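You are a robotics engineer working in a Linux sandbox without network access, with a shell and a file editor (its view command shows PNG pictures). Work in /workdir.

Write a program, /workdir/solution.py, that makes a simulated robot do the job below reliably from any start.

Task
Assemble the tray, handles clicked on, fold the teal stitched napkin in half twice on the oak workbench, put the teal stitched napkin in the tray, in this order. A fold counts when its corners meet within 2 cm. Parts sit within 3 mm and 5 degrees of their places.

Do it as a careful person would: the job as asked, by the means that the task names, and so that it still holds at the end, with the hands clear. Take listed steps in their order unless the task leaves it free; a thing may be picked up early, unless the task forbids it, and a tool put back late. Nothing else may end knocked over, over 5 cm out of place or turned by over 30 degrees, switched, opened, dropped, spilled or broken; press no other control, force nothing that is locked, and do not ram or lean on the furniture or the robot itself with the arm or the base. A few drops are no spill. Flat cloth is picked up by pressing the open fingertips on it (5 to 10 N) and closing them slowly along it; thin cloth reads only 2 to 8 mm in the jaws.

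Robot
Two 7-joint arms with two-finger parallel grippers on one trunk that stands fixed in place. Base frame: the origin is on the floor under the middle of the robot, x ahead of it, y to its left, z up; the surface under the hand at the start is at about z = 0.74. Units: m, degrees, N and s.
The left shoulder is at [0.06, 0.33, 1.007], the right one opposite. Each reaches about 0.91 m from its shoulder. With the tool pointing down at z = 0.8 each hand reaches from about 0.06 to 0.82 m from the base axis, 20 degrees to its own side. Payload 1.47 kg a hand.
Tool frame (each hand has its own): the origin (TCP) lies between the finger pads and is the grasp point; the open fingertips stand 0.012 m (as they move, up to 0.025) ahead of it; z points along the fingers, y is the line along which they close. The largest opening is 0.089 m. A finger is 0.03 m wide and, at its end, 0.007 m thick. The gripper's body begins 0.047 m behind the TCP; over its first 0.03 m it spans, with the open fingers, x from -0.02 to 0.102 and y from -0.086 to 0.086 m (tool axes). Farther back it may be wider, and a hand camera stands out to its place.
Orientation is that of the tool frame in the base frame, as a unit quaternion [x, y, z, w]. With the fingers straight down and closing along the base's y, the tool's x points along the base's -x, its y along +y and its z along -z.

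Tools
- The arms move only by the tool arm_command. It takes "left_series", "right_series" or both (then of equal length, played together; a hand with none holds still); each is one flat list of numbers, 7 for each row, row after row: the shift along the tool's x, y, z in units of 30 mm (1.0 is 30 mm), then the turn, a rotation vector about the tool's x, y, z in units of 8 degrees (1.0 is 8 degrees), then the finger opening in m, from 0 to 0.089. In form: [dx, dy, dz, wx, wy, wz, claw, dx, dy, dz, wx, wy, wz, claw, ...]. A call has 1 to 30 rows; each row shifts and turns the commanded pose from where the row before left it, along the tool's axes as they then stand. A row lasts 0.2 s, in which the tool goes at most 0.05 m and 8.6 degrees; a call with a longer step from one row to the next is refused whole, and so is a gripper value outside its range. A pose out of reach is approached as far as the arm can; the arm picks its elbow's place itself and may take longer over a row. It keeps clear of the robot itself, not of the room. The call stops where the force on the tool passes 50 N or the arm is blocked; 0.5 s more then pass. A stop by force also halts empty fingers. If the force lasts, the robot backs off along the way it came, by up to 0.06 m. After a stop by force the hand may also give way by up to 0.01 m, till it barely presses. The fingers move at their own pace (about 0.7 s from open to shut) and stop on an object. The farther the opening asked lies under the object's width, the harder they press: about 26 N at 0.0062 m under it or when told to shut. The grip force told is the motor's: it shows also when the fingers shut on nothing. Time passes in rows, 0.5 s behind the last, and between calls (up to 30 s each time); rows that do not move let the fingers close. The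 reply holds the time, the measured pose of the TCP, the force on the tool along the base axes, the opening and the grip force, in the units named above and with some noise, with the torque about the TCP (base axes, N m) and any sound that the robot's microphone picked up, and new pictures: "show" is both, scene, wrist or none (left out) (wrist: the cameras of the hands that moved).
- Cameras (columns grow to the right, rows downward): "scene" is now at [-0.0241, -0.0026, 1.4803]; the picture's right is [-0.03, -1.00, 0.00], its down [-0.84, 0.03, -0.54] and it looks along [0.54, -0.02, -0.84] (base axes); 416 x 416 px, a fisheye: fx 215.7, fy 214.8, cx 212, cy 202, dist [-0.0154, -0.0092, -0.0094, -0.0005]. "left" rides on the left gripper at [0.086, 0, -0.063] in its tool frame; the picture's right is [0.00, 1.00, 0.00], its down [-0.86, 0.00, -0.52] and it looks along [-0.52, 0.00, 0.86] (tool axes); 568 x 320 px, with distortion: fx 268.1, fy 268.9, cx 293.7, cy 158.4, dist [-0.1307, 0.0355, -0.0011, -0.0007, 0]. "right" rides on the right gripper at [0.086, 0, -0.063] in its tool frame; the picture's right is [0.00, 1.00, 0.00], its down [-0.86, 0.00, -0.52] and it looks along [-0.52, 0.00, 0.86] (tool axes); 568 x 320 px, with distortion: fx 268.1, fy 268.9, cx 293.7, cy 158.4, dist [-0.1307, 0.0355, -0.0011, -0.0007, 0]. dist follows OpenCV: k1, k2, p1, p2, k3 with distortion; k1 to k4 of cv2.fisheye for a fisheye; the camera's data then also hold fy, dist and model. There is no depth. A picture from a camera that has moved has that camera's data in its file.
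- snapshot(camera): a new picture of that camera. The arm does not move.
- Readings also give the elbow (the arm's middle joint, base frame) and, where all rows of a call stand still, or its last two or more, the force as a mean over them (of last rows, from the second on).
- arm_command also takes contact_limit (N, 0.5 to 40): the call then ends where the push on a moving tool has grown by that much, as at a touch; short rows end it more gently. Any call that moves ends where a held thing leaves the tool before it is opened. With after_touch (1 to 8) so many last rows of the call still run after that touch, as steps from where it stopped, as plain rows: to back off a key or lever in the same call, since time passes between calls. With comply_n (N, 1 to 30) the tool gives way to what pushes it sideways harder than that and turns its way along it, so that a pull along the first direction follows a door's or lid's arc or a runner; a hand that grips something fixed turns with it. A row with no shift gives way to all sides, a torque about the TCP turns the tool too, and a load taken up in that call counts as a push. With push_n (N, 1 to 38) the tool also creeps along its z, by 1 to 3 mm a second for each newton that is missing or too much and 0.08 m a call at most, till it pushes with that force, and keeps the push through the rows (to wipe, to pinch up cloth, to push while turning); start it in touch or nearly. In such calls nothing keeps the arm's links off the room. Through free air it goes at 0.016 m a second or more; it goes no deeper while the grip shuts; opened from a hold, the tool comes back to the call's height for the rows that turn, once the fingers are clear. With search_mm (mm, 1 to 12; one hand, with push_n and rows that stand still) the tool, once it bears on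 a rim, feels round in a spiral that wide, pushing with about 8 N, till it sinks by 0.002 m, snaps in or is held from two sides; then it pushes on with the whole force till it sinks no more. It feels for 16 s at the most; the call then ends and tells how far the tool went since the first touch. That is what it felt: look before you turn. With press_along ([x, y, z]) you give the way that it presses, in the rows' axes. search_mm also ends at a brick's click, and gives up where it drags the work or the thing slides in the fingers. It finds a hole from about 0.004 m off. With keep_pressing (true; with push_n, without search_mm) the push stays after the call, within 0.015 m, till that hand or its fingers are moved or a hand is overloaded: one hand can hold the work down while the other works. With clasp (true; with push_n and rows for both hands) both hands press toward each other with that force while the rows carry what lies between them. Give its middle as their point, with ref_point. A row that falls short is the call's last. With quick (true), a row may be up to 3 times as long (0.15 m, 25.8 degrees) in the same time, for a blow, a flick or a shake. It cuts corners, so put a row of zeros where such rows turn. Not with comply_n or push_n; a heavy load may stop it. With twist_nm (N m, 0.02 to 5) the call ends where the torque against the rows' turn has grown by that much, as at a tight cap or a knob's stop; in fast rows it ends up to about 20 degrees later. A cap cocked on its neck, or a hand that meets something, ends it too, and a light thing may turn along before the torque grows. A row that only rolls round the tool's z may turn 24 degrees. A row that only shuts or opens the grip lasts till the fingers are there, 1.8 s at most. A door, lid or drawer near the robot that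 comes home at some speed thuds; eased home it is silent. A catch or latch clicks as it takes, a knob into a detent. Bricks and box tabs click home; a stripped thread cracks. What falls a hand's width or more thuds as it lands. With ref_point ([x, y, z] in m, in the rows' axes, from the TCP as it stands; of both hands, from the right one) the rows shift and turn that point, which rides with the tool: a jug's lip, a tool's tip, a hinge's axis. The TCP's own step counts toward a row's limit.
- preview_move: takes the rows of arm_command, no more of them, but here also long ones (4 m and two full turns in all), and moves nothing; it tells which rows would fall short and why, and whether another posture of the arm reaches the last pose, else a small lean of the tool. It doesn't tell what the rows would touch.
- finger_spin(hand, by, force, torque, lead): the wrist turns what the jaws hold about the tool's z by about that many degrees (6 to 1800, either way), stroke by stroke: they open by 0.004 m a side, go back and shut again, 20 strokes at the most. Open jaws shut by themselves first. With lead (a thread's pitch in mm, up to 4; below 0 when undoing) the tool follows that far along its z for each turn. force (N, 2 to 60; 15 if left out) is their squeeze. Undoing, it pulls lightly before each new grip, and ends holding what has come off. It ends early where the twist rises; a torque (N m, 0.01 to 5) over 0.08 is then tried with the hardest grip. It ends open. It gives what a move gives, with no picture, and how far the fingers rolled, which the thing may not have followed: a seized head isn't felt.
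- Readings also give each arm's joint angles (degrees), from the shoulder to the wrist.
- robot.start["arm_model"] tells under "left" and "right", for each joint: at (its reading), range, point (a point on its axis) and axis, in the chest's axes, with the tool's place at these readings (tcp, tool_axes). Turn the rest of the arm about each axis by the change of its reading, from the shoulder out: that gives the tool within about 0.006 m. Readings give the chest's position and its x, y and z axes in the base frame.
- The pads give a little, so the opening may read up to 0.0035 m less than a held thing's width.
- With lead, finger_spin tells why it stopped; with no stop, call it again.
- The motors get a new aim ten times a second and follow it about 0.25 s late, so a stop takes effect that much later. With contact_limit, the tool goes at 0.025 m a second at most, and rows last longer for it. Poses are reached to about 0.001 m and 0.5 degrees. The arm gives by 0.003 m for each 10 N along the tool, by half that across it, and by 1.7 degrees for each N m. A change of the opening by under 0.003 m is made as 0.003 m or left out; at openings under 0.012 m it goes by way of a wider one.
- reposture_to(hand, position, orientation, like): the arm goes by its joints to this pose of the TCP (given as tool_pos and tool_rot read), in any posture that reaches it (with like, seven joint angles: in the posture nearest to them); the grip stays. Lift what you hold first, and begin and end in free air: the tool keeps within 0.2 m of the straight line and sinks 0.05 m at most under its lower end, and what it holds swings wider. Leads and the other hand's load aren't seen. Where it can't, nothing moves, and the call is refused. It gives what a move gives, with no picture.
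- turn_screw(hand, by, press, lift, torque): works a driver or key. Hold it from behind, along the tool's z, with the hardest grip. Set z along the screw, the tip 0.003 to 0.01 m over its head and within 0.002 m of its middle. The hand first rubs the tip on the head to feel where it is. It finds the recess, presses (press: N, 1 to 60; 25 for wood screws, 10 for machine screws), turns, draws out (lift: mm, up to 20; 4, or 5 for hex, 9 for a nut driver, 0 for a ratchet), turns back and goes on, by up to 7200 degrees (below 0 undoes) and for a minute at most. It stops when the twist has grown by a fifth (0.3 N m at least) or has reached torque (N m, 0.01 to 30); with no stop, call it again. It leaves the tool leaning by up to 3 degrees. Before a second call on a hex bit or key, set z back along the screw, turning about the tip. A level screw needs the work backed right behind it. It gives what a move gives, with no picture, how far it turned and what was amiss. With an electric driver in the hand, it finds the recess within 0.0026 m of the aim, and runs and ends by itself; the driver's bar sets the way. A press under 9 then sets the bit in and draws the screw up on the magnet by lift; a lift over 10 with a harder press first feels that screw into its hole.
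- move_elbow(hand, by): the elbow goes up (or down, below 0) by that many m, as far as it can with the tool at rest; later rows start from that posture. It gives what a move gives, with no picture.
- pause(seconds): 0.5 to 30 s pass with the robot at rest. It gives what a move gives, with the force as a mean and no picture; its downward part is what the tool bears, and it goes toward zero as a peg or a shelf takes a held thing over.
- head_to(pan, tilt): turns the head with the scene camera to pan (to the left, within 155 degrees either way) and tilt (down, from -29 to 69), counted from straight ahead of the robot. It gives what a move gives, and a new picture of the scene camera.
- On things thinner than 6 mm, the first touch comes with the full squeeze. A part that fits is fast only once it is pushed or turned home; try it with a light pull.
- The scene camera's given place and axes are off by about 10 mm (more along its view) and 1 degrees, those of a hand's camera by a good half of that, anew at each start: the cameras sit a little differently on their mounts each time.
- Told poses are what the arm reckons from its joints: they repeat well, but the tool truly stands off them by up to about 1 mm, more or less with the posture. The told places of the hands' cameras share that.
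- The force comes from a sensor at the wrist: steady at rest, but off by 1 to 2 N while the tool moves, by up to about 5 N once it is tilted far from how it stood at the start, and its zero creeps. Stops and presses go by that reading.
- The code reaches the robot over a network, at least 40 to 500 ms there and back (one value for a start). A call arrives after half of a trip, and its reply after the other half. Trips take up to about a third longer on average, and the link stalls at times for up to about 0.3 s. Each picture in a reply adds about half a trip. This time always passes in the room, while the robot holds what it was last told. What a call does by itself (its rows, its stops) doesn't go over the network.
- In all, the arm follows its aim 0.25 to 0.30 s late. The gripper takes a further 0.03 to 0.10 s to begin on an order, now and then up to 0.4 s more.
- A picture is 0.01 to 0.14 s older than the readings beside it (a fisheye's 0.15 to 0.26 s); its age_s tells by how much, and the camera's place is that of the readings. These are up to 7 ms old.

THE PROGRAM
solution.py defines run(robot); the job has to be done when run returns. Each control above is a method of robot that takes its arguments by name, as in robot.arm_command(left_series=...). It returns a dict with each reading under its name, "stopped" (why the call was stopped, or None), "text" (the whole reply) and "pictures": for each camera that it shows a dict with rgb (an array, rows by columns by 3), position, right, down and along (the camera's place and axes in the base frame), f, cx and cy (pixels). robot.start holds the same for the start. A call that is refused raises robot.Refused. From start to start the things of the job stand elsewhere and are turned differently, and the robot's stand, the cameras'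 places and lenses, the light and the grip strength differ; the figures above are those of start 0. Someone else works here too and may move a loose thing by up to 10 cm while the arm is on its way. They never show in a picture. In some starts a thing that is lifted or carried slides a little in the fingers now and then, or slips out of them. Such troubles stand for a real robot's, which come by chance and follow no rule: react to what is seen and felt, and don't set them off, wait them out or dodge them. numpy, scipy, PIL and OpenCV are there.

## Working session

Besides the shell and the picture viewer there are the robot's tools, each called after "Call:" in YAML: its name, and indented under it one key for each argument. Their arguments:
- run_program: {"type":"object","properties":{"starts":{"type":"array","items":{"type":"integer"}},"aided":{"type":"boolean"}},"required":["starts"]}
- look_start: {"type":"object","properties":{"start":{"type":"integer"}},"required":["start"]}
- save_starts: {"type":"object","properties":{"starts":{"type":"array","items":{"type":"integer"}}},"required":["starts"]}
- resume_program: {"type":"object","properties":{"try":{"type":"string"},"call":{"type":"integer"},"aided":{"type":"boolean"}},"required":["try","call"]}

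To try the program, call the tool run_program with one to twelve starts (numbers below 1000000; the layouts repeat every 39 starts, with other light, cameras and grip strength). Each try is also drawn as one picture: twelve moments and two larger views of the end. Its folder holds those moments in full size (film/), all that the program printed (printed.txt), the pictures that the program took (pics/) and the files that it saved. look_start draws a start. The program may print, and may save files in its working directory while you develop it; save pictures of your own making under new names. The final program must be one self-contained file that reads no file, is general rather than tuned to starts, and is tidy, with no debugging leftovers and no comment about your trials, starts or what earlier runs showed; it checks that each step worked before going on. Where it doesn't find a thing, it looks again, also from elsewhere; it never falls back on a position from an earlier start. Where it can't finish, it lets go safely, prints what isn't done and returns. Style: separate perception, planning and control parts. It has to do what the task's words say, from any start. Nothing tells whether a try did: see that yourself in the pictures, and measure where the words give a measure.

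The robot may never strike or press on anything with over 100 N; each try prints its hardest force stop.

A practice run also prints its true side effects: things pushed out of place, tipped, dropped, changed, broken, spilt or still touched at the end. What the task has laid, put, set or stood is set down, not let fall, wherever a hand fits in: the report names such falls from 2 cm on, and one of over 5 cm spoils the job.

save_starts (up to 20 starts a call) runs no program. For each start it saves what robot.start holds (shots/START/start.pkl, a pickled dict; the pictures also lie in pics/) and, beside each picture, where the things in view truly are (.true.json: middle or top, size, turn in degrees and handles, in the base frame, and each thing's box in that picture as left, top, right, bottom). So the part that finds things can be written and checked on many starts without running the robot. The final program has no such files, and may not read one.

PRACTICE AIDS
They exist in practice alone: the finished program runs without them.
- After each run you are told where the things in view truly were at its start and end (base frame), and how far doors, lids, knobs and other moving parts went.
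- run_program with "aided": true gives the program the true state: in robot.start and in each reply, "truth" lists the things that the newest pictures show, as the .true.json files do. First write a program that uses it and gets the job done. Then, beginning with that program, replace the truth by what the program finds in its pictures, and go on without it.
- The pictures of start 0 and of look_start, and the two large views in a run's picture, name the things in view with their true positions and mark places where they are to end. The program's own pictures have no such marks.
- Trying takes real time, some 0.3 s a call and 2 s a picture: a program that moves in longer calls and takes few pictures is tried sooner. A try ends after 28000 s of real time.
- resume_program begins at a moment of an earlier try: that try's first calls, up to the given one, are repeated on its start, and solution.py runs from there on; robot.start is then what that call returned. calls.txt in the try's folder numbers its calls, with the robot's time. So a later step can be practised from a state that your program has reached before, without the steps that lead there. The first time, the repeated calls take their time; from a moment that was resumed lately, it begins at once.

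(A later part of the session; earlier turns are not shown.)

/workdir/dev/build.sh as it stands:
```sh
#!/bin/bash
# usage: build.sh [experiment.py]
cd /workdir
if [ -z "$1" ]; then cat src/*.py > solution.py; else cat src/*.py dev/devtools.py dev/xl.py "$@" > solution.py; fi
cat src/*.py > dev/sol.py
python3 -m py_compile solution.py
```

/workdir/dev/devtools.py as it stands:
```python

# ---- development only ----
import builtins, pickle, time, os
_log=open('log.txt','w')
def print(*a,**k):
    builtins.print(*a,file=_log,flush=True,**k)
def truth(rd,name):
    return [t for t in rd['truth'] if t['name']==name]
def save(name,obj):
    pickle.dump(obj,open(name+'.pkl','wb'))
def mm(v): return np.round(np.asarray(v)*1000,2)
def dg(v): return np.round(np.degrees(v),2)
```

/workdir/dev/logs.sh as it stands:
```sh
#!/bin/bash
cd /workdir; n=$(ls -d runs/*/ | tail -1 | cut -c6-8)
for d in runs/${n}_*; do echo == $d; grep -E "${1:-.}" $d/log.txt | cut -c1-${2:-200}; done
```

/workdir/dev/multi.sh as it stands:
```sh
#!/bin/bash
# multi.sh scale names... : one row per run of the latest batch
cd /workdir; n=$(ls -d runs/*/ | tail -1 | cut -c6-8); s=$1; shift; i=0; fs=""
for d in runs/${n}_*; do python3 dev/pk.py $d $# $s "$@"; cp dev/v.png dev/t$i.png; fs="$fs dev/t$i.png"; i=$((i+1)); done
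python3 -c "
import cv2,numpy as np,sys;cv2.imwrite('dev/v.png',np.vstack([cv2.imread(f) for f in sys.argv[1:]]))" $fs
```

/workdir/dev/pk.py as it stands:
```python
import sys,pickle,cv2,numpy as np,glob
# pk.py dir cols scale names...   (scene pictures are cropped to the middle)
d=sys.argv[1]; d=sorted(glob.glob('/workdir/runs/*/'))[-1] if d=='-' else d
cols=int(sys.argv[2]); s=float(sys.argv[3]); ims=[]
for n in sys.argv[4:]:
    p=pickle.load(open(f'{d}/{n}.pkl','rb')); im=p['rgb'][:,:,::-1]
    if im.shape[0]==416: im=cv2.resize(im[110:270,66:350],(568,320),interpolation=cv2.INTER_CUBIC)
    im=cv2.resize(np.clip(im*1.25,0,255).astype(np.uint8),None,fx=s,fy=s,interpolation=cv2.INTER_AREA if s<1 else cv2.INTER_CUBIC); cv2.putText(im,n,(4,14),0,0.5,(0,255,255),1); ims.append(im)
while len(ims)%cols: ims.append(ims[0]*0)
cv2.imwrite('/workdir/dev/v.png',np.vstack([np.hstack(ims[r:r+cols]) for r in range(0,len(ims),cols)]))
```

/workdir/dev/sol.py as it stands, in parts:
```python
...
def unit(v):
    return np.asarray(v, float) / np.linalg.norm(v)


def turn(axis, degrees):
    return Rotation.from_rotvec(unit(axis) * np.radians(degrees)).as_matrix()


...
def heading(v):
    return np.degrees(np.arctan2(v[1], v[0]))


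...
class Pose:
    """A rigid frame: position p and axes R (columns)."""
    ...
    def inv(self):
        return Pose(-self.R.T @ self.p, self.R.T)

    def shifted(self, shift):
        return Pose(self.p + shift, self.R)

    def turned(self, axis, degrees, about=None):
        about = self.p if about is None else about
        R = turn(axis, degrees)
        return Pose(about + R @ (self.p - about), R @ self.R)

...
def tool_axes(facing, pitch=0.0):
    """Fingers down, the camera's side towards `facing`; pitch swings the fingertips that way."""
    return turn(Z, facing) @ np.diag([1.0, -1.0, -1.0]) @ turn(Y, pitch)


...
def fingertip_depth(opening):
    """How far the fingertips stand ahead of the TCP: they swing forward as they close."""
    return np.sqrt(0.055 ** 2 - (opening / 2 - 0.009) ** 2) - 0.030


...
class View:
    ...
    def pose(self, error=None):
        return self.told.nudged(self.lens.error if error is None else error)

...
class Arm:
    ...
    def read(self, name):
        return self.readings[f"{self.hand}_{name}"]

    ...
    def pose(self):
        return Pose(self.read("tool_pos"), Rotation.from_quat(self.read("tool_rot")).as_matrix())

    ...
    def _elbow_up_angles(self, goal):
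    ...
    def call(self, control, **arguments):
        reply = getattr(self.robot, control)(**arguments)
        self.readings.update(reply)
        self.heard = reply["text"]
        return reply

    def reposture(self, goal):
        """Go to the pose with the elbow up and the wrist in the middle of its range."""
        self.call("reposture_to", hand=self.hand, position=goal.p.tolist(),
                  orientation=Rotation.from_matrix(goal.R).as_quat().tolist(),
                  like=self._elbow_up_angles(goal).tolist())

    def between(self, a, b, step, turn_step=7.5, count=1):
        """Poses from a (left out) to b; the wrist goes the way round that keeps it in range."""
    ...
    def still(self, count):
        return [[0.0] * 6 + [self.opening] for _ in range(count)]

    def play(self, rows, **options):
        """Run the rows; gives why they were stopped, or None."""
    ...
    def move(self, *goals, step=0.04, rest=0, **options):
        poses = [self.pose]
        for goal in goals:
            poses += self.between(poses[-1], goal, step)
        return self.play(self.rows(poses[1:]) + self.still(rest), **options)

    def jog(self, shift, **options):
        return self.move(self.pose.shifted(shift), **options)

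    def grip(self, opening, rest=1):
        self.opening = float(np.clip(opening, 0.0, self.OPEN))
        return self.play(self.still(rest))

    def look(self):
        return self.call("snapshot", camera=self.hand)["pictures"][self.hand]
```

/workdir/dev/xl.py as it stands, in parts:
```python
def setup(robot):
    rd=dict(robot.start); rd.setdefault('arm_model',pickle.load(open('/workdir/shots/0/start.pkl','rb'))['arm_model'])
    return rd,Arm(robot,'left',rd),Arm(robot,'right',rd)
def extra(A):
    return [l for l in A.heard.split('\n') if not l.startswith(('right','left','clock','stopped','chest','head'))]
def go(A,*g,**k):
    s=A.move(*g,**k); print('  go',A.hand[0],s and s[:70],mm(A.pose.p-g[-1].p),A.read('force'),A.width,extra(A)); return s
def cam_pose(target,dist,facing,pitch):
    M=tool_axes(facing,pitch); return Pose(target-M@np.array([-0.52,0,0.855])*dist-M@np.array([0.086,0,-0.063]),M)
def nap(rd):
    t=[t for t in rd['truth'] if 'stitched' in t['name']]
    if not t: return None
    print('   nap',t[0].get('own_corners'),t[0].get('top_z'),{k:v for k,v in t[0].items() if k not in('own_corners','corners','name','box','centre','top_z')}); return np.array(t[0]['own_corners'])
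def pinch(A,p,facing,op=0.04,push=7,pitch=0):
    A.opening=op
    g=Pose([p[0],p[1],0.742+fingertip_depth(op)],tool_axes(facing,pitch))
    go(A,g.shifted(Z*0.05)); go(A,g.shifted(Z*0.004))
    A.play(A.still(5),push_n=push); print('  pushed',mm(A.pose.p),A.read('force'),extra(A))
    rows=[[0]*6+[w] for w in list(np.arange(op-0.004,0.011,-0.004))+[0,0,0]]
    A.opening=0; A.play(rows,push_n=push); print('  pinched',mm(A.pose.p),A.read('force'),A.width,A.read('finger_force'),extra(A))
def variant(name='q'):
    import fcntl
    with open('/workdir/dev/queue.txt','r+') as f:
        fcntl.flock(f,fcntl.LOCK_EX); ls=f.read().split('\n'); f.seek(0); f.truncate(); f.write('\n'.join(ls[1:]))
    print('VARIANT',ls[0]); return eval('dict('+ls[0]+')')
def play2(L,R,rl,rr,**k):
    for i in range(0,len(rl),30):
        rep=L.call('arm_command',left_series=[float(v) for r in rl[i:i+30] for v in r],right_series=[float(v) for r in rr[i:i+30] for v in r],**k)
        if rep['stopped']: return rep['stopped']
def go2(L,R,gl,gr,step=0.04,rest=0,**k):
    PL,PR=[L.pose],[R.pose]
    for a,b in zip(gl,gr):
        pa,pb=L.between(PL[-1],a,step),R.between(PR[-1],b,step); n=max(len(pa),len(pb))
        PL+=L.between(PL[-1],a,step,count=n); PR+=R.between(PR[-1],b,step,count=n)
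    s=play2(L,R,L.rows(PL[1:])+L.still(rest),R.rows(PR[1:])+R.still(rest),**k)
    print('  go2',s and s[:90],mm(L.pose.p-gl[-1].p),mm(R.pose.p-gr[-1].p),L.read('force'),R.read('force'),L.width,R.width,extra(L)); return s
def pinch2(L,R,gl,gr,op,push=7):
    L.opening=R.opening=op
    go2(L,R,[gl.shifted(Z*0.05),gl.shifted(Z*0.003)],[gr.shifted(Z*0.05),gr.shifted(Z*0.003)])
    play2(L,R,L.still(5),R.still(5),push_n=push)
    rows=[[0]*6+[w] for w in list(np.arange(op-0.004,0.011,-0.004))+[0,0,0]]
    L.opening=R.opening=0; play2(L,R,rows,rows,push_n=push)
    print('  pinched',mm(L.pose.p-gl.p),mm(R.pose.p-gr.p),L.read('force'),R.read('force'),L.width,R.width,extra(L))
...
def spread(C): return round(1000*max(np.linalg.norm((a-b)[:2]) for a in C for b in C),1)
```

Call:
run_program:
  starts: [22,61]
  aided: true

```text
start 22: the program ran to its end; ended at 70 s after 30 calls; force stops 0; side effects: none; picture: runs/015_start22/film.png
truly, at the start (base frame, m): notched tray side middle [0.588, -0.32, 0.767], turned 0.0 degrees; plain tray side middle [0.588, -0.366, 0.763], turned 0.0 degrees; notched tray side middle [0.588, -0.412, 0.767], turned 0.0 degrees; plain tray side middle [0.588, -0.458, 0.763], turned 0.0 degrees; brass handle middle [0.666, -0.487, 0.75], turned -1.0 degrees; brass handle middle [0.491, -0.508, 0.75], turned -82.0 degrees; teal stitched napkin middle [0.551, 0.112, 0.741], its own corners [[0.685, -0.008, 0.741], [0.673, 0.236, 0.742], [0.426, 0.227, 0.741], [0.438, -0.017, 0.743]], 100% lying open; oak workbench top [0.598, -0.49, 0.74], turned -90.0 degrees; tray top [0.588, -0.175, 0.754], turned -90.0 degrees; napkin tray middle [0.588, -0.175, 0.75], turned -90.0 degrees; tray parts board middle [0.588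, -0.31, 0.751], turned -90.0 degrees
truly, at the end (base frame, m): notched tray side middle [0.588, -0.32, 0.767], turned 0.0 degrees; plain tray side middle [0.588, -0.366, 0.763], turned 0.0 degrees; notched tray side middle [0.588, -0.412, 0.767], turned 0.0 degrees; plain tray side middle [0.588, -0.458, 0.763], turned 0.0 degrees; brass handle middle [0.491, -0.508, 0.75], turned -82.0 degrees; teal stitched napkin middle [0.458, 0.114, 0.757], its own corners [[0.513, 0.095, 0.741], [0.506, 0.134, 0.741], [0.496, 0.114, 0.741], [0.507, 0.114, 0.741]], 21% lying open; oak workbench top [0.598, -0.49, 0.74], turned -90.0 degrees; tray top [0.588, -0.175, 0.754], turned -90.0 degrees; napkin tray middle [0.588, -0.175, 0.75], turned -90.0 degrees; tray parts board middle [0.588, -0.31, 0.751], turned -90.0 degrees

start 61: the program ran to its end; ended at 71 s after 30 calls; force stops 0; side effects: none; picture: runs/015_start61/film.png
truly, at the start (base frame, m): notched tray side middle [0.588, -0.32, 0.767], turned 0.0 degrees; plain tray side middle [0.588, -0.366, 0.763], turned 0.0 degrees; notched tray side middle [0.588, -0.412, 0.767], turned 0.0 degrees; plain tray side middle [0.588, -0.458, 0.763], turned 0.0 degrees; brass handle middle [0.666, -0.487, 0.75], turned -1.0 degrees; brass handle middle [0.491, -0.508, 0.75], turned -82.0 degrees; teal stitched napkin middle [0.551, 0.112, 0.741], its own corners [[0.685, -0.008, 0.741], [0.673, 0.236, 0.742], [0.426, 0.227, 0.741], [0.438, -0.017, 0.743]], 100% lying open; oak workbench top [0.598, -0.49, 0.74], turned -90.0 degrees; tray top [0.588, -0.175, 0.754], turned -90.0 degrees; tray parts board middle [0.588, -0.31, 0.751], turned -90.0 degrees; napkin tray middle [0.588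, -0.175, 0.75], turned -90.0 degrees
truly, at the end (base frame, m): notched tray side middle [0.588, -0.32, 0.767], turned 0.0 degrees; plain tray side middle [0.588, -0.366, 0.763], turned 0.0 degrees; notched tray side middle [0.588, -0.412, 0.767], turned 0.0 degrees; plain tray side middle [0.588, -0.458, 0.763], turned 0.0 degrees; brass handle middle [0.491, -0.508, 0.75], turned -82.0 degrees; teal stitched napkin middle [0.454, 0.112, 0.759], its own corners [[0.512, 0.089, 0.741], [0.506, 0.152, 0.741], [0.505, 0.133, 0.741], [0.487, 0.107, 0.744]], 20% lying open; oak workbench top [0.598, -0.49, 0.74], turned -90.0 degrees; tray top [0.588, -0.175, 0.754], turned -90.0 degrees; napkin tray middle [0.588, -0.175, 0.75], turned -90.0 degrees; tray parts board middle [0.588, -0.31, 0.751], turned -90.0 degrees
```

```bash
cd /workdir && dev/logs.sh 'VAR|pinched|RES|stopped|nap'; dev/multi.sh 0.62 s1 w1 s2 w2
```

```text
== runs/015_start22
VARIANT op=0.04,op2=0.06,way=-1
   nap [[0.685, -0.008, 0.741], [0.673, 0.236, 0.742], [0.426, 0.227, 0.741], [0.438, -0.017, 0.743]] 0.743 {'lies_open': 1.0}
  pinched [ 0.9  -0.71  0.41] [1.8  2.01 0.11] [0.0, -0.2, 6.0] [-0.7, -0.6, 7.8] 0.0023 0.0027 []
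   nap [[0.666, -0.01, 0.741], [0.656, 0.235, 0.742], [0.446, 0.227, 0.741], [0.462, -0.016, 0.743]] 0.758 {'lies_open': 0.87}
   nap [[0.571, -0.011, 0.754], [0.551, 0.231, 0.755], [0.545, 0.231, 0.756], [0.564, -0.01, 0.756]] 0.878 {'lies_open': 0.08}
   nap [[0.515, -0.014, 0.742], [0.503, 0.231, 0.743], [0.501, 0.232, 0.741], [0.513, -0.012, 0.741]] 0.766 {'lies_open': 0.47}
   nap [[0.517, -0.013, 0.742], [0.503, 0.231, 0.743], [0.501, 0.232, 0.741], [0.513, -0.012, 0.741]] 0.754 {'lies_open': 0.51}
RESULT1 [[-1.96, -1.07], [-3.96, -1.14]]
  pinched [451.1 108.7 766.4] [0.4, -0.9, 7.6] 0.0076 17.8 []
   nap [[0.517, 0.014, 0.742], [0.505, 0.206, 0.743], [0.503, 0.209, 0.741], [0.513, 0.013, 0.741]] 0.769 {'lies_open': 0.41}
   nap [[0.508, 0.086, 0.76], [0.506, 0.121, 0.761], [0.499, 0.109, 0.753], [0.506, 0.093, 0.757]] 0.881 {'lies_open': 0.07}
   nap [[0.508, 0.087, 0.757], [0.507, 0.124, 0.758], [0.5, 0.112, 0.75], [0.507, 0.093, 0.754]] 0.878 {'lies_open': 0.07}
   nap [[0.513, 0.095, 0.741], [0.506, 0.134, 0.741], [0.496, 0.114, 0.741], [0.507, 0.114, 0.741]] 0.82 {'lies_open': 0.21}
RESULT2 39.6 [[-6.79, -19.51], [-1.22, 19.72], [9.5, 0.1], [-1.49, -0.3]]
== runs/015_start61
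VARIANT op=0.03,op2=0.04
   nap [[0.685, -0.008, 0.741], [0.673, 0.236, 0.742], [0.426, 0.227, 0.741], [0.438, -0.017, 0.743]] 0.743 {'lies_open': 1.0}
  pinched [ 1.6  -1.51 -0.57] [2.2  1.11 0.63] [-0.8, 0.0, 8.2] [1.8, 0.5, 6.6] 0.004 0.002 []
   nap [[0.671, -0.008, 0.741], [0.66, 0.236, 0.742], [0.442, 0.232, 0.741], [0.447, -0.012, 0.743]] 0.753 {'lies_open': 0.92}
   nap [[0.558, -0.016, 0.751], [0.548, 0.226, 0.749], [0.531, 0.235, 0.75], [0.535, -0.007, 0.741]] 0.87 {'lies_open': 0.14}
   nap [[0.519, -0.018, 0.742], [0.512, 0.225, 0.741], [0.509, 0.235, 0.741], [0.496, -0.007, 0.741]] 0.757 {'lies_open': 0.49}
   nap [[0.519, -0.018, 0.743], [0.514, 0.225, 0.741], [0.511, 0.234, 0.741], [0.496, -0.007, 0.741]] 0.756 {'lies_open': 0.49}
RESULT1 [[-2.67, -9.1], [-22.58, -11.83]]
  pinched [452.2 108.1 767.1] [0.6, 0.1, 6.9] 0.0032 28.3 []
   nap [[0.519, 0.003, 0.741], [0.513, 0.212, 0.741], [0.509, 0.222, 0.741], [0.495, 0.012, 0.741]] 0.771 {'lies_open': 0.43}
   nap [[0.514, 0.086, 0.752], [0.511, 0.133, 0.756], [0.509, 0.128, 0.744], [0.491, 0.11, 0.758]] 0.875 {'lies_open': 0.08}
   nap [[0.514, 0.087, 0.75], [0.511, 0.136, 0.753], [0.508, 0.133, 0.742], [0.492, 0.11, 0.755]] 0.873 {'lies_open': 0.08}
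   nap [[0.512, 0.089, 0.741], [0.506, 0.152, 0.741], [0.505, 0.133, 0.741], [0.487, 0.107, 0.744]] 0.816 {'lies_open': 0.2}
RESULT2 63.3 [[-8.36, -31.58], [-4.65, 31.6], [-2.96, 12.65], [15.97, -12.68]]
```

View /workdir/dev/v.png

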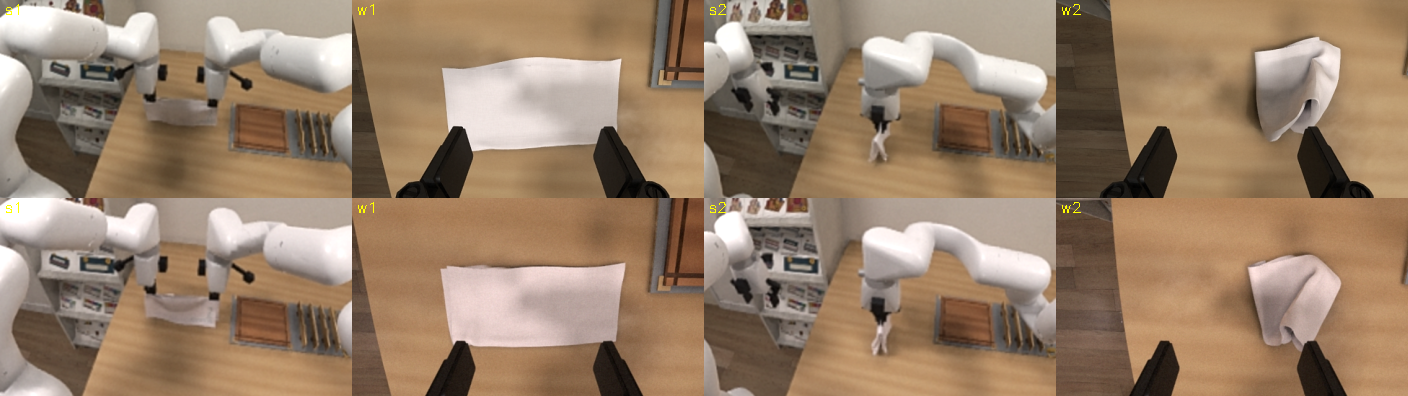

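```bash
cd /workdir && tail -12 runs/015_start22/log.txt | cut -c1-330; tail -14 runs/015_start22/calls.txt
```

```text
  go r None [ 1.76 -0.39 -0.73] [0.3, -0.4, 0.1] 0.0596 []
  go r None [-0.64 -0.09  0.47] [-0.1, -0.2, -0.1] 0.0596 []
  pushed [450.5 108.  762.3] [-1.1, -1.7, 8.2] []
  pinched [451.1 108.7 766.4] [0.4, -0.9, 7.6] 0.0076 17.8 []
   nap [[0.517, 0.014, 0.742], [0.505, 0.206, 0.743], [0.503, 0.209, 0.741], [0.513, 0.013, 0.741]] 0.769 {'lies_open': 0.41}
  go r None [-0.9 -1.7 -4.6] [0.2, -0.2, -0.2] 0.0076 []
   nap [[0.508, 0.086, 0.76], [0.506, 0.121, 0.761], [0.499, 0.109, 0.753], [0.506, 0.093, 0.757]] 0.881 {'lies_open': 0.07}
  go r None [   5.67 -156.15  106.55] [0.1, 0.2, -0.2] 0.0076 []
   nap [[0.508, 0.087, 0.757], [0.507, 0.124, 0.758], [0.5, 0.112, 0.75], [0.507, 0.093, 0.754]] 0.878 {'lies_open': 0.07}
  go r None [  0.99 -29.78 -58.6 ] [0.3, -0.5, -0.1] 0.0349 []
   nap [[0.513, 0.095, 0.741], [0.506, 0.134, 0.741], [0.496, 0.114, 0.741], [0.507, 0.114, 0.741]] 0.82 {'lies_open': 0.21}
RESULT2 39.6 [[-6.79, -19.51], [-1.22, 19.72], [9.5, 0.1], [-1.49, -0.3]]
17 46.6 s arm_command
18 49.4 s arm_command
19 50.6 s arm_command
20 52.3 s arm_command
21 56.7 s arm_command
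22 57.0 s snapshot
23 59.6 s arm_command
24 59.9 s snapshot
25 61.0 s arm_command
26 62.8 s arm_command
27 63.8 s arm_command
28 67.0 s arm_command
29 69.5 s arm_command
30 69.8 s snapshot
```

```bash
cd /workdir && cat > dev/x_p.py <<'E'
def pv(robot,A,*goals):
    poses=[A.pose]
    for g in goals: poses+=A.between(poses[-1],g,0.04)
    rows=A.rows(poses[1:])[:30]
    r=robot.preview_move(**{A.hand+'_series':[float(x) for q in rows for x in q]}); print(r['text'][:900], list(r.keys()))
def run(robot):
    rd,L,R=setup(robot)
    print(R.read('joint angles'),R.read('elbow'),R.pose.p,dg(R.limits).tolist())
    pv(robot,R,R.pose.shifted(Y*0.1))
    pv(robot,R,R.pose.shifted(-Y*0.1))
    R.jog(Y*0.03); print(R.heard)
E
dev/build.sh dev/x_p.py
```

```text
(no output)
```

Call:
resume_program:
  try: "runs/015_start22"
  call: 22
  aided: true

```text
start 22: the program ran to its end; ended at 59 s after 3 calls; force stops 0; side effects: nt napkin is still touched; picture: runs/016_start22/film.png
truly, at the start (base frame, m): notched tray side middle [0.588, -0.32, 0.767], turned 0.0 degrees; plain tray side middle [0.588, -0.366, 0.763], turned 0.0 degrees; notched tray side middle [0.588, -0.412, 0.767], turned 0.0 degrees; plain tray side middle [0.588, -0.458, 0.763], turned 0.0 degrees; brass handle middle [0.666, -0.487, 0.75], turned -1.0 degrees; brass handle middle [0.491, -0.508, 0.75], turned -82.0 degrees; teal stitched napkin middle [0.551, 0.112, 0.741], its own corners [[0.685, -0.008, 0.741], [0.673, 0.236, 0.742], [0.426, 0.227, 0.741], [0.438, -0.017, 0.743]], 100% lying open; oak workbench top [0.598, -0.49, 0.74], turned -90.0 degrees; tray top [0.588, -0.175, 0.754], turned -90.0 degrees; napkin tray middle [0.588, -0.175, 0.75], turned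 -90.0 degrees; tray parts board middle [0.588, -0.31, 0.751], turned -90.0 degrees
truly, at the end (base frame, m): notched tray side middle [0.588, -0.32, 0.767], turned 0.0 degrees; plain tray side middle [0.588, -0.366, 0.763], turned 0.0 degrees; notched tray side middle [0.588, -0.412, 0.767], turned 0.0 degrees; plain tray side middle [0.588, -0.458, 0.763], turned 0.0 degrees; teal stitched napkin middle [0.45, 0.115, 0.744], its own corners [[0.516, 0.019, 0.742], [0.504, 0.212, 0.743], [0.501, 0.216, 0.741], [0.512, 0.018, 0.741]], 41% lying open; tray top [0.588, -0.175, 0.754], turned -90.0 degrees; napkin tray middle [0.588, -0.175, 0.75], turned -90.0 degrees; tray parts board middle [0.588, -0.31, 0.751], turned -90.0 degrees
```

```bash
cd /workdir && dev/logs.sh . 900
```

```text
== runs/016_start22
[175.5, -76.5, -101.1, 93.7, -77.1, 78.2, 84.6] [0.3501, -0.301, 1.0648] [0.4511 0.1089 0.7664] [[-175.0, 175.0], [-116.0, 118.0], [-175.0, 175.0], [-3.0, 181.0], [-175.0, 175.0], [-95.0, 178.0], [-175.0, 175.0]]
right hand would fall short: row 1, 2, 3 (row 1: joint 1 at its end (1 is at the shoulder); short by 0.027 m and 0.0 degrees; another posture of the arm reaches the last pose) ['stopped', 'text', 'right hand would fall short', 'truth', 'pictures']
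every row is in reach ['stopped', 'text', 'every row is in reach', 'truth', 'pictures']
clock: 59.1
left_tool_pos: [0.3988, 0.4505, 0.9493]
left_tool_rot: [1.0, 0.0, 0.001, 0.002]
left_force: [-0.2, -0.3, -0.4]
left_ft_torque: [0.04, -0.02, 0.0]
left_grip_width: 0.0888
left_finger_force: 0.1
left_joint angles: [130.1, 22.9, -152.3, 139.9, 12.3, 61.1, -30.1]
left_elbow: [0.0329, 0.2599, 1.295]
right_tool_pos: [0.4508, 0.1142, 0.7665]
right_tool_rot: [1.0, 0.02, 0.003, -0.003]
right_force: [-0.5, -1.5, 7.6]
right_ft_torque: [-0.06, 0.07, 0.01]
right_grip_width: 0.008
right_finger_force: 10.0
right_joint angles: [175.2, -86.6, -92.2, 92.7, -86.9, 87.3, 85.5]
right_elbow: [0.356, -0.3021, 1.022]
right hand out of reach, approached as far as the arm can: row 1 (row 1: joint 1 at its end (1 is at the shoulder); short by 0.024 m and 0.0 degrees)
right joints allow a turn about the tool's z of: [90.0, -260.0]
chest position: [-0.0, 0.0001, 1.0071]
chest axes: [[1.0, 0.0, 0.0001], [0.0, 1.0, 0.0001], [-0.0001, -0.0001, 1.0]]
head pan, tilt: [10.1, 49.9]
```

```bash
cd /workdir && cat > dev/x_p.py <<'E'
def run(robot):
    rd,L,R=setup(robot)
    def j(n): print(n,L.read('joint angles'),R.read('joint angles'),[k for k in rd if 'reach' in k or 'allow' in k])
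    j('start')
    for A,g in((L,Pose([0.45,0.30,0.95],tool_axes(0))),(R,Pose([0.45,-0.2,0.95],tool_axes(0)))):
        print(A._elbow_up_angles(g).round(1)); A.reposture(g); print(A.heard[-300:] if A is R else '')
    j('reposture')
    go2(L,R,[Pose([0.55,0.21,0.82],tool_axes(92))],[Pose([0.56,0.01,0.82],tool_axes(-88))]); j('a')
    go2(L,R,[Pose([0.40,0.21,0.80],tool_axes(92)).turned(-Y,25)],[Pose([0.41,0.01,0.80],tool_axes(-88)).turned(-Y,25)]); j('b')
    R.move(Pose([0.45,-0.2,0.95],tool_axes(0))); j('c')
    L.move(Pose([0.40,0.45,0.95],tool_axes(0))); j('d')
    R.move(Pose([0.45,0.11,0.82],tool_axes(0))); j('e')
    R.move(Pose([0.7,-0.3,0.82],tool_axes(0))); j('f')
    R.move(Pose([0.45,-0.3,0.82],tool_axes(0))); j('g')
    R.move(Pose([0.45,0.11,0.82],tool_axes(0))); j('h')
    R.reposture(R.pose.shifted(Z*0.05)); j('i')
    # how near can the hands come
    for gap,lean in((0.16,0),(0.12,0),(0.09,0),(0.09,10),(0.09,20),(0.07,20)):
        gl=Pose([0.45,0.1+gap/2,0.85],tool_axes(90,-lean)); gr=Pose([0.45,0.1-gap/2,0.85],tool_axes(-90,-lean))
        L.opening=R.opening=0.04
        if gap==0.16: R.move(gr.shifted(-Y*0.05))
        go2(L,R,[gl],[gr]); print(gap,lean,[l for l in L.heard.split('\n') if 'reach' in l]); j('')
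    save('s',L.call('snapshot',camera='scene')['pictures']['scene'])
E
dev/build.sh dev/x_p.py
```

```text
(no output)
```

Call:
run_program:
  starts: [22]

```text
start 22: the program ran to its end; ended at 52 s after 19 calls; force stops 0; side effects: none; picture: runs/017_start22/film.png
truly, at the start (base frame, m): notched tray side middle [0.588, -0.32, 0.767], turned 0.0 degrees; plain tray side middle [0.588, -0.366, 0.763], turned 0.0 degrees; notched tray side middle [0.588, -0.412, 0.767], turned 0.0 degrees; plain tray side middle [0.588, -0.458, 0.763], turned 0.0 degrees; brass handle middle [0.666, -0.487, 0.75], turned -1.0 degrees; brass handle middle [0.491, -0.508, 0.75], turned -82.0 degrees; teal stitched napkin middle [0.551, 0.112, 0.741], its own corners [[0.685, -0.008, 0.741], [0.673, 0.236, 0.742], [0.426, 0.227, 0.741], [0.438, -0.017, 0.743]], 100% lying open; oak workbench top [0.598, -0.49, 0.74], turned -90.0 degrees; tray top [0.588, -0.175, 0.754], turned -90.0 degrees; napkin tray middle [0.588, -0.175, 0.75], turned -90.0 degrees; tray parts board middle [0.588, -0.31, 0.751], turned -90.0 degrees
truly, at the end (base frame, m): notched tray side middle [0.588, -0.32, 0.767], turned 0.0 degrees; plain tray side middle [0.588, -0.366, 0.763], turned 0.0 degrees; notched tray side middle [0.588, -0.412, 0.767], turned 0.0 degrees; plain tray side middle [0.588, -0.458, 0.763], turned 0.0 degrees; brass handle middle [0.491, -0.508, 0.75], turned -82.0 degrees; teal stitched napkin middle [0.551, 0.112, 0.741], its own corners [[0.685, -0.008, 0.741], [0.673, 0.236, 0.742], [0.426, 0.227, 0.741], [0.438, -0.017, 0.743]], 100% lying open; oak workbench top [0.598, -0.49, 0.74], turned -90.0 degrees; tray top [0.588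, -0.175, 0.754], turned -90.0 degrees; napkin tray middle [0.588, -0.175, 0.75], turned -90.0 degrees; tray parts board middle [0.588, -0.31, 0.751], turned -90.0 degrees
```

```bash
cd /workdir && dev/logs.sh . 400
```

```text
== runs/017_start22
start [24.6, 5.7, 13.2, 104.6, -1.4, 69.9, -141.8] [85.5, -51.4, -49.1, 122.2, -36.4, 95.8, -134.5] []
[  4.5 -13.8   0.  134.4   0.   59.5   4.4]
[ 18.4 -10.    0.  130.7   0.   59.3  18.4]
[-0.01, 0.05, 0.0]
right_grip_width: 0.0888
right_finger_force: 0.1
right_joint angles: [18.4, -9.9, 0.0, 130.5, 0.1, 59.6, 18.2]
right_elbow: [0.061, -0.3301, 1.305]
chest position: [0.0001, 0.0002, 1.0071]
chest axes: [[1.0, 0.0, 0.0], [0.0, 1.0, 0.0], [0.0, 0.0, 1.0]]
head pan, tilt: [-4.6, 58.4]
reposture [3.1, -13.9, 1.2, 134.4, 0.2, 59.4, 4.2] [18.4, -9.9, 0.0, 130.5, 0.1, 59.6, 18.2] []
  go2 None [-0.3  0.3 -0.6] [ 2.2 -0.1 -0.9] [-0.3, 0.1, 0.0] [0.0, -0.1, -0.4] 0.0888 0.0888 []
a [9.9, 18.3, 4.0, 119.7, -1.8, 42.1, 107.1] [34.4, 35.4, -0.4, 92.5, 0.1, 52.1, 122.0] ["left joints allow a turn about the tool's z of", "right joints allow a turn about the tool's z of"]
  go2 None [ 0.1 -0.6  0.5] [ 0.6 -0.5  0.3] [0.0, -0.1, -0.3] [0.4, 0.0, 0.2] 0.0888 0.0888 []
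b [129.9, 37.4, -86.9, 159.1, 91.5, 18.8, 53.2] [75.4, 15.3, -29.1, 136.6, -42.1, 16.9, 175.6] ["left joints allow a turn about the tool's z of", "right joints allow a turn about the tool's z of"]
c [129.9, 37.4, -86.8, 159.1, 91.5, 18.7, 53.2] [60.8, -13.0, -40.2, 130.2, -9.3, 60.3, 26.1] ["left joints allow a turn about the tool's z of", "right joints allow a turn about the tool's z of"]
d [120.2, 25.9, -143.4, 139.8, 17.0, 62.4, -33.7] [60.7, -13.0, -40.2, 130.2, -9.3, 60.3, 26.1] ["left joints allow a turn about the tool's z of", "right joints allow a turn about the tool's z of"]
e [120.2, 25.9, -143.3, 139.8, 17.1, 62.4, -33.6] [68.8, 34.4, -24.1, 97.8, 17.0, 51.4, 37.9] ["left joints allow a turn about the tool's z of", "right joints allow a turn about the tool's z of"]
f [120.2, 25.9, -143.3, 139.8, 17.1, 62.4, -33.7] [22.8, 46.1, -28.3, 79.6, 23.1, 60.1, -9.8] ["left joints allow a turn about the tool's z of", "right joints allow a turn about the tool's z of"]
g [120.2, 25.9, -143.3, 139.8, 17.1, 62.4, -33.7] [43.6, 0.1, -39.2, 144.5, -0.1, 35.4, 4.4] ["left joints allow a turn about the tool's z of", "right joints allow a turn about the tool's z of"]
h [120.2, 26.0, -143.3, 139.8, 17.1, 62.4, -33.7] [63.6, 33.4, -18.0, 97.6, 12.3, 51.2, 40.6] ["left joints allow a turn about the tool's z of", "right joints allow a turn about the tool's z of"]
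i [120.2, 25.9, -143.3, 139.8, 17.1, 62.4, -33.7] [47.9, 28.0, 0.6, 95.4, -0.5, 56.8, 48.6] ["left joints allow a turn about the tool's z of", "right joints allow a turn about the tool's z of"]
  go2 None [-0.4 -0.1  0.1] [-0.3  0.3 -0.3] [-0.2, 0.4, -0.3] [0.2, -0.3, 0.1] 0.0399 0.0397 []
0.16 0 []
 [107.6, 38.6, -90.8, 134.0, 47.4, 57.7, 76.0] [54.1, 18.8, -12.9, 113.6, 5.3, 48.2, 128.2] ["left joints allow a turn about the tool's z of", "right joints allow a turn about the tool's z of"]
  go2 None [ 0.2 -0.3 -0.5] [ 0.3 -0.9 -0.2] [-0.1, 0.1, 0.1] [0.4, -0.2, 0.3] 0.0399 0.0397 []
0.12 0 []
 [108.4, 39.4, -89.5, 132.7, 48.3, 57.7, 78.4] [54.8, 21.1, -12.3, 110.3, 5.5, 49.4, 129.7] ["left joints allow a turn about the tool's z of", "right joints allow a turn about the tool's z of"]
  go2 None [0.6 8.6 0.1] [ 2.4 -7.3 -0.6] [1.1, 14.9, -1.4] [-1.2, -15.5, 1.3] 0.0399 0.0397 []
0.09 0 []
 [107.5, 38.3, -88.9, 132.1, 49.0, 58.4, 78.5] [54.4, 21.7, -11.7, 109.6, 6.9, 48.4, 129.0] ["left joints allow a turn about the tool's z of", "right joints allow a turn about the tool's z of"]
  go2 None [-0.7 -4.6  0.6] [-0.9  3.9 -0.7] [-1.2, 7.4, 0.4] [0.8, -7.3, -0.6] 0.0399 0.0397 []
0.09 10 []
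 [108.1, 33.0, -89.4, 134.2, 53.9, 55.8, 73.6] [51.0, 19.6, -8.6, 114.0, 15.4, 41.3, 122.0] ["left joints allow a turn about the tool's z of", "right joints allow a turn about the tool's z of"]
  go2 None [-0.6 -3.8  0.2] [-1.8  4.2  1.3] [-0.2, -0.2, -0.1] [0.0, 0.1, -0.4] 0.0399 0.0397 []
0.09 20 []
 [105.0, 26.1, -89.0, 136.2, 58.6, 54.8, 66.4] [45.6, 16.6, -3.9, 120.2, 28.5, 33.2, 109.0] ["left joints allow a turn about the tool's z of", "right joints allow a turn about the tool's z of"]
  go2 None [ 0.   0.  -0.1] [0.6 0.3 0.3] [0.2, -0.1, -0.2] [-0.2, 0.2, -0.3] 0.0399 0.0397 []
0.07 20 []
 [105.2, 25.7, -88.5, 136.3, 59.9, 54.0, 66.5] [45.1, 17.6, -3.3, 119.3, 30.1, 33.0, 108.3] ["left joints allow a turn about the tool's z of", "right joints allow a turn about the tool's z of"]
```

```bash
cd /workdir && python3 - <<'E'
s=open('dev/xl.py').read()
s=s.replace("return [l for l in A.heard.split('\\n') if not l.startswith(('right','left','clock','stopped','chest','head'))]","return [l[:150] for l in A.heard.split('\\n') if 'reach' in l or not l.startswith(('right','left','clock','stopped','chest','head'))]")
s=s.replace("def pinch2(L,R,gl,gr,op,push=7):","def pinch2(L,R,gl,gr,op,push=7,hi=0.05):")
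s=s.replace("[gl.shifted(Z*0.05),gl.shifted(Z*0.003)],[gr.shifted(Z*0.05),gr.shifted(Z*0.003)])","[gl.shifted(Z*hi),gl.shifted(Z*0.003)],[gr.shifted(Z*hi),gr.shifted(Z*0.003)])")
s+='''
def J(L,R): print('   J',np.round(L.read('joint angles')).tolist(),np.round(R.read('joint angles')).tolist())
def tip_pose(p,facing,lean,op):
    A=tool_axes(facing,-lean); t=np.array([0,0,fingertip_depth(op)])
    return Pose(np.array(p)-A@t+Z*0.015*np.sin(np.radians(lean)),A)
def lay2(L,R,F0,F1,length,lean,z=0.0,carry=0.02):
    # F0: frame of the pinch line (x = lay direction) now, F1: where the fold edge is to end
    rel=[F0.inv()@A.pose for A in(L,R)]
    def at(s,h,l): return (F1@Pose([s,0,h+z],turn(Y,l)))
    up=F0.shifted(Z*(length+carry+z))
    go2(L,R,[up@rel[0]],[up@rel[1]],step=0.02)
    s0=-length-0.035
    st=at(s0,length+carry,0); go2(L,R,[st@rel[0]],[st@rel[1]],step=0.02,rest=5); J(L,R)
    path=[at(s0,length+0.008,0),at(s0+0.02,length-0.008,0),at(s0+0.02+0.6*length,0.45*length,lean/2),at(-0.015,0.018,lean),at(0,0.008+0.01*np.sin(np.radians(lean)),lean)]
    go2(L,R,[p@rel[0] for p in path],[p@rel[1] for p in path],step=0.015,rest=1); J(L,R)
    L.opening=R.opening=0.03; play2(L,R,L.still(4),R.still(4))
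    out=F1.R[:,0]*0.025+Z*0.06
    go2(L,R,[L.pose.shifted(out)],[R.pose.shifted(out)])
'''
open('dev/xl.py','w').write(s)
E
cat > dev/x_n4.py <<'E'
def run(robot):
    rd,L,R=setup(robot); v=dict(op=0.045,b=0.02,op2=0.045,op3=0.045,lean=20,push=7,two=1,l2=6,b2=0.012); v.update(variant())
    PL,PR=Pose([0.52,0.42,0.95],tool_axes(0)),Pose([0.52,-0.3,0.95],tool_axes(0))
    L.reposture(PL); R.reposture(PR)
    L.call('head_to',pan=10,tilt=55); C=nap(rd); T=np.array(truth(rd,'tray')[0]['top'])
    def sc(n): save(n,L.call('snapshot',camera='scene')['pictures']['scene']); return nap(rd)
    def top(n,c,A=L): A.opening=0.089; A.reposture(cam_pose(c,0.26,0,10).shifted(X*0.02)); A.play(A.still(3)); save(n,A.look()); return nap(rd)
    o=np.argsort(-C[:,0]); fl,fr=sorted(o[:2],key=lambda i:-C[i,1]); nl,nr=sorted(o[2:],key=lambda i:-C[i,1])
    def axes(C):
        d=unit((C[fl]+C[fr]-C[nl]-C[nr])*[1,1,0]); return Pose(C.mean(0)*[1,1,0]+Z*0.7415,turn(Z,heading(d)))
    N=axes(C); goal=Pose([T[0]-0.225,T[1]+0.255,0.7415])
    rel=Pose([-0.122+0.022,0,fingertip_depth(0.089)],tool_axes(0))
    go(L,(N@rel).shifted(Z*0.05),(N@rel).shifted(Z*0.003)); L.play(L.still(4),push_n=4)
    dz=L.pose.p[2]-(N@rel).p[2]
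    go(L,(goal@rel).shifted(Z*dz),step=0.012,push_n=4); go(L,L.pose.shifted(Z*0.05)); J(L,R)
    C=top('w0',goal.p); N=axes(C); op=v['op']; e=N.R[:,1]
    G=[tip_pose(((C[a]+C[b])/2-s*e*v['b'])*[1,1,0]+Z*0.7415,heading(s*e),0,op) for a,b,s in((fl,nl,1),(fr,nr,-1))]
    pinch2(L,R,*G,op,v['push']); nap(rd); J(L,R)
    F1=Pose([T[0]-0.155,0.03,0.7415]); lay2(L,R,N,F1,0.112,v['lean'])
    R.reposture(PR); C=top('w1',F1([-0.05,0,0]))
    print('RESULT1',[mm(C[a]-C[b])[:2].tolist() for a,b in((fl,nl),(fr,nr))])
    S=axes(np.array([C[i]+(X*0.118 if i in(fl,fr) else 0) for i in range(4)])); e=unit((C[fl]+C[nl]-C[fr]-C[nr])*[1,1,0]); d=np.cross(e,Z)
    c=C.mean(0)*[1,1,0]+Z*0.7425+d*0.058; F0=Pose(c,turn(Z,heading(-e))); F1=Pose([c[0],c[1]-0.06,0.7425],turn(Z,-90)); op=v['op2']
    def grab(F,op):
        d=F.R[:,1]
        G=[tip_pose(F.p+s*d*(0.058-v['b2']),heading(s*d)+0.01*s,v['l2'],op) for s in(-1,1)]
        L.move(G[0].shifted(Z*0.07)); R.move(G[1].shifted(Z*0.07+X*0.03-Y*0.1)); J(L,R)
        pinch2(L,R,*G,op,v['push']); nap(rd); J(L,R); sc('s2')
    def one(F0,F1,op,z=0):
        L.reposture(PL); pinch(R,F0.p,heading(F0.R[:,1]),op,v['push']); rel=F0.inv()@R.pose; length=0.108
        at=lambda s,h,l:F1@Pose([s,0,h+z],turn(Y,l))@rel
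        s0=-length-0.03; go(R,F0.shifted(Z*(length+0.03+z))@rel,at(s0,length+0.03,0),step=0.02,rest=5); sc('s3' if z else 's2')
        go(R,at(s0,length+0.008,0),at(s0+0.02,length-0.008,0),at(s0+0.02+0.6*length,0.45*length,10),at(-0.01,0.018,20),at(0,0.012,20),step=0.015,rest=1)
        R.grip(0.03,4); go(R,R.pose.shifted(F1.R[:,0]*0.02+Z*0.06))
    if v['two']: grab(F0,op); lay2(L,R,F0,F1,0.108,v['lean']); R.move(R.pose.shifted(-Y*0.1+X*0.03))
    else: one(F0,F1,op)
    R.reposture(PR); C=top('w2',F1([-0.05,0,0])); print('RESULT2',spread(C),mm(C-C.mean(0))[:,:2].tolist())
    F0=F1@Pose([-0.012,0,0.002]); F1=Pose([T[0],T[1]-0.05,0.7445],turn(Z,-90))
    one(F0,F1,v['op3'],z=0.014)
    R.reposture(PR); C=top('w3',T,R); print('RESULT3',spread(C),mm(C-T)[:,:2].tolist())
E
cat > dev/queue.txt <<'E'
two=1
two=0
E
dev/build.sh dev/x_n4.py
```

```text
(no output)
```

Call:
run_program:
  starts: [26,65]
  aided: true

```text
start 26: the program crashed; ended at 133 s after 48 calls; force stops 0; side effects: none; picture: runs/018_start26/film.png
truly, at the start (base frame, m): notched tray side middle [0.688, -0.12, 0.767], turned 0.0 degrees; plain tray side middle [0.688, -0.166, 0.763], turned 0.0 degrees; notched tray side middle [0.688, -0.212, 0.767], turned 0.0 degrees; plain tray side middle [0.688, -0.258, 0.763], turned 0.0 degrees; brass handle middle [0.76, -0.419, 0.744], turned 0.0 degrees; brass handle middle [0.618, -0.29, 0.75], turned -179.0 degrees; teal stitched napkin middle [0.702, 0.335, 0.741], its own corners [[0.848, 0.231, 0.741], [0.809, 0.472, 0.742], [0.565, 0.435, 0.741], [0.603, 0.194, 0.743]], 100% lying open; oak workbench top [0.698, -0.29, 0.74], turned -90.0 degrees; tray top [0.688, 0.025, 0.754], turned -90.0 degrees; napkin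 tray middle [0.688, 0.025, 0.75], turned -90.0 degrees
truly, at the end (base frame, m): notched tray side middle [0.688, -0.12, 0.767], turned 0.0 degrees; plain tray side middle [0.688, -0.166, 0.763], turned 0.0 degrees; notched tray side middle [0.688, -0.212, 0.767], turned 0.0 degrees; plain tray side middle [0.688, -0.258, 0.763], turned 0.0 degrees; brass handle middle [0.618, -0.29, 0.75], turned -179.0 degrees; teal stitched napkin middle [0.638, 0.046, 0.766], its own corners [[0.591, 0.094, 0.756], [0.579, 0.093, 0.759], [0.576, 0.099, 0.759], [0.587, 0.068, 0.754]], 20% lying open; oak workbench top [0.698, -0.29, 0.74], turned -90.0 degrees; tray top [0.688, 0.025, 0.754], turned -90.0 degrees; tray parts board middle [0.688, -0.11, 0.751], turned -90.0 degrees; napkin tray middle [0.688, 0.025, 0.75], turned -90.0 degrees
Traceback (most recent call last):
  File "solution.py", line 485, in run
    R.reposture(PR); C=top('w3',T,R); print('RESULT3',spread(C),mm(C-T)[:,:2].tolist())
                       ~~~^^^^^^^^^^
  File "solution.py", line 452, in top
    def top(n,c,A=L): A.opening=0.089; A.reposture(cam_pose(c,0.26,0,10).shifted(X*0.02)); A.play(A.still(3)); save(n,A.look()); return nap(rd)
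                                       ~~~~~~~~~~~^^^^^^^^^^^^^^^^^^^^^^^^^^^^^^^^^^^^^^^
  File "solution.py", line 316, in reposture
    self.call("reposture_to", hand=self.hand, position=goal.p.tolist(),
    ~~~~~~~~~^^^^^^^^^^^^^^^^^^^^^^^^^^^^^^^^^^^^^^^^^^^^^^^^^^^^^^^^^^
  File "solution.py", line 309, in call
    reply = getattr(self.robot, control)(**arguments)
Refused: it found no way there; nothing moved

start 65: the program crashed; ended at 125 s after 50 calls; force stops 0; side effects: none; picture: runs/018_start65/film.png
truly, at the start (base frame, m): notched tray side middle [0.688, -0.12, 0.767], turned 0.0 degrees; plain tray side middle [0.688, -0.166, 0.763], turned 0.0 degrees; notched tray side middle [0.688, -0.212, 0.767], turned 0.0 degrees; plain tray side middle [0.688, -0.258, 0.763], turned 0.0 degrees; brass handle middle [0.76, -0.419, 0.744], turned 0.0 degrees; brass handle middle [0.618, -0.29, 0.75], turned -179.0 degrees; teal stitched napkin middle [0.702, 0.335, 0.741], its own corners [[0.848, 0.231, 0.741], [0.809, 0.472, 0.742], [0.565, 0.435, 0.741], [0.603, 0.194, 0.743]], 100% lying open; oak workbench top [0.698, -0.29, 0.74], turned -90.0 degrees; tray top [0.688, 0.025, 0.754], turned -90.0 degrees; napkin tray middle [0.688, 0.025, 0.75], turned -90.0 degrees; tray parts board middle [0.688, -0.11, 0.751], turned -90.0 degrees
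truly, at the end (base frame, m): notched tray side middle [0.688, -0.12, 0.767], turned 0.0 degrees; plain tray side middle [0.688, -0.166, 0.763], turned 0.0 degrees; notched tray side middle [0.688, -0.212, 0.767], turned 0.0 degrees; plain tray side middle [0.688, -0.258, 0.763], turned 0.0 degrees; brass handle middle [0.618, -0.29, 0.75], turned -179.0 degrees; teal stitched napkin middle [0.636, 0.076, 0.779], its own corners [[0.594, 0.063, 0.756], [0.638, 0.088, 0.755], [0.584, 0.096, 0.753], [0.585, 0.061, 0.753]], 19% lying open; oak workbench top [0.698, -0.29, 0.74], turned -90.0 degrees; tray top [0.688, 0.025, 0.754], turned -90.0 degrees; tray parts board middle [0.688, -0.11, 0.751], turned -90.0 degrees; napkin tray middle [0.688, 0.025, 0.75], turned -90.0 degrees
Traceback (most recent call last):
  File "solution.py", line 485, in run
    R.reposture(PR); C=top('w3',T,R); print('RESULT3',spread(C),mm(C-T)[:,:2].tolist())
                       ~~~^^^^^^^^^^
  File "solution.py", line 452, in top
    def top(n,c,A=L): A.opening=0.089; A.reposture(cam_pose(c,0.26,0,10).shifted(X*0.02)); A.play(A.still(3)); save(n,A.look()); return nap(rd)
                                       ~~~~~~~~~~~^^^^^^^^^^^^^^^^^^^^^^^^^^^^^^^^^^^^^^^
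  File "solution.py", line 316, in reposture
    self.call("reposture_to", hand=self.hand, position=goal.p.tolist(),
    ~~~~~~~~~^^^^^^^^^^^^^^^^^^^^^^^^^^^^^^^^^^^^^^^^^^^^^^^^^^^^^^^^^^
  File "solution.py", line 309, in call
    reply = getattr(self.robot, control)(**arguments)
Refused: it found no way there; nothing moved
```

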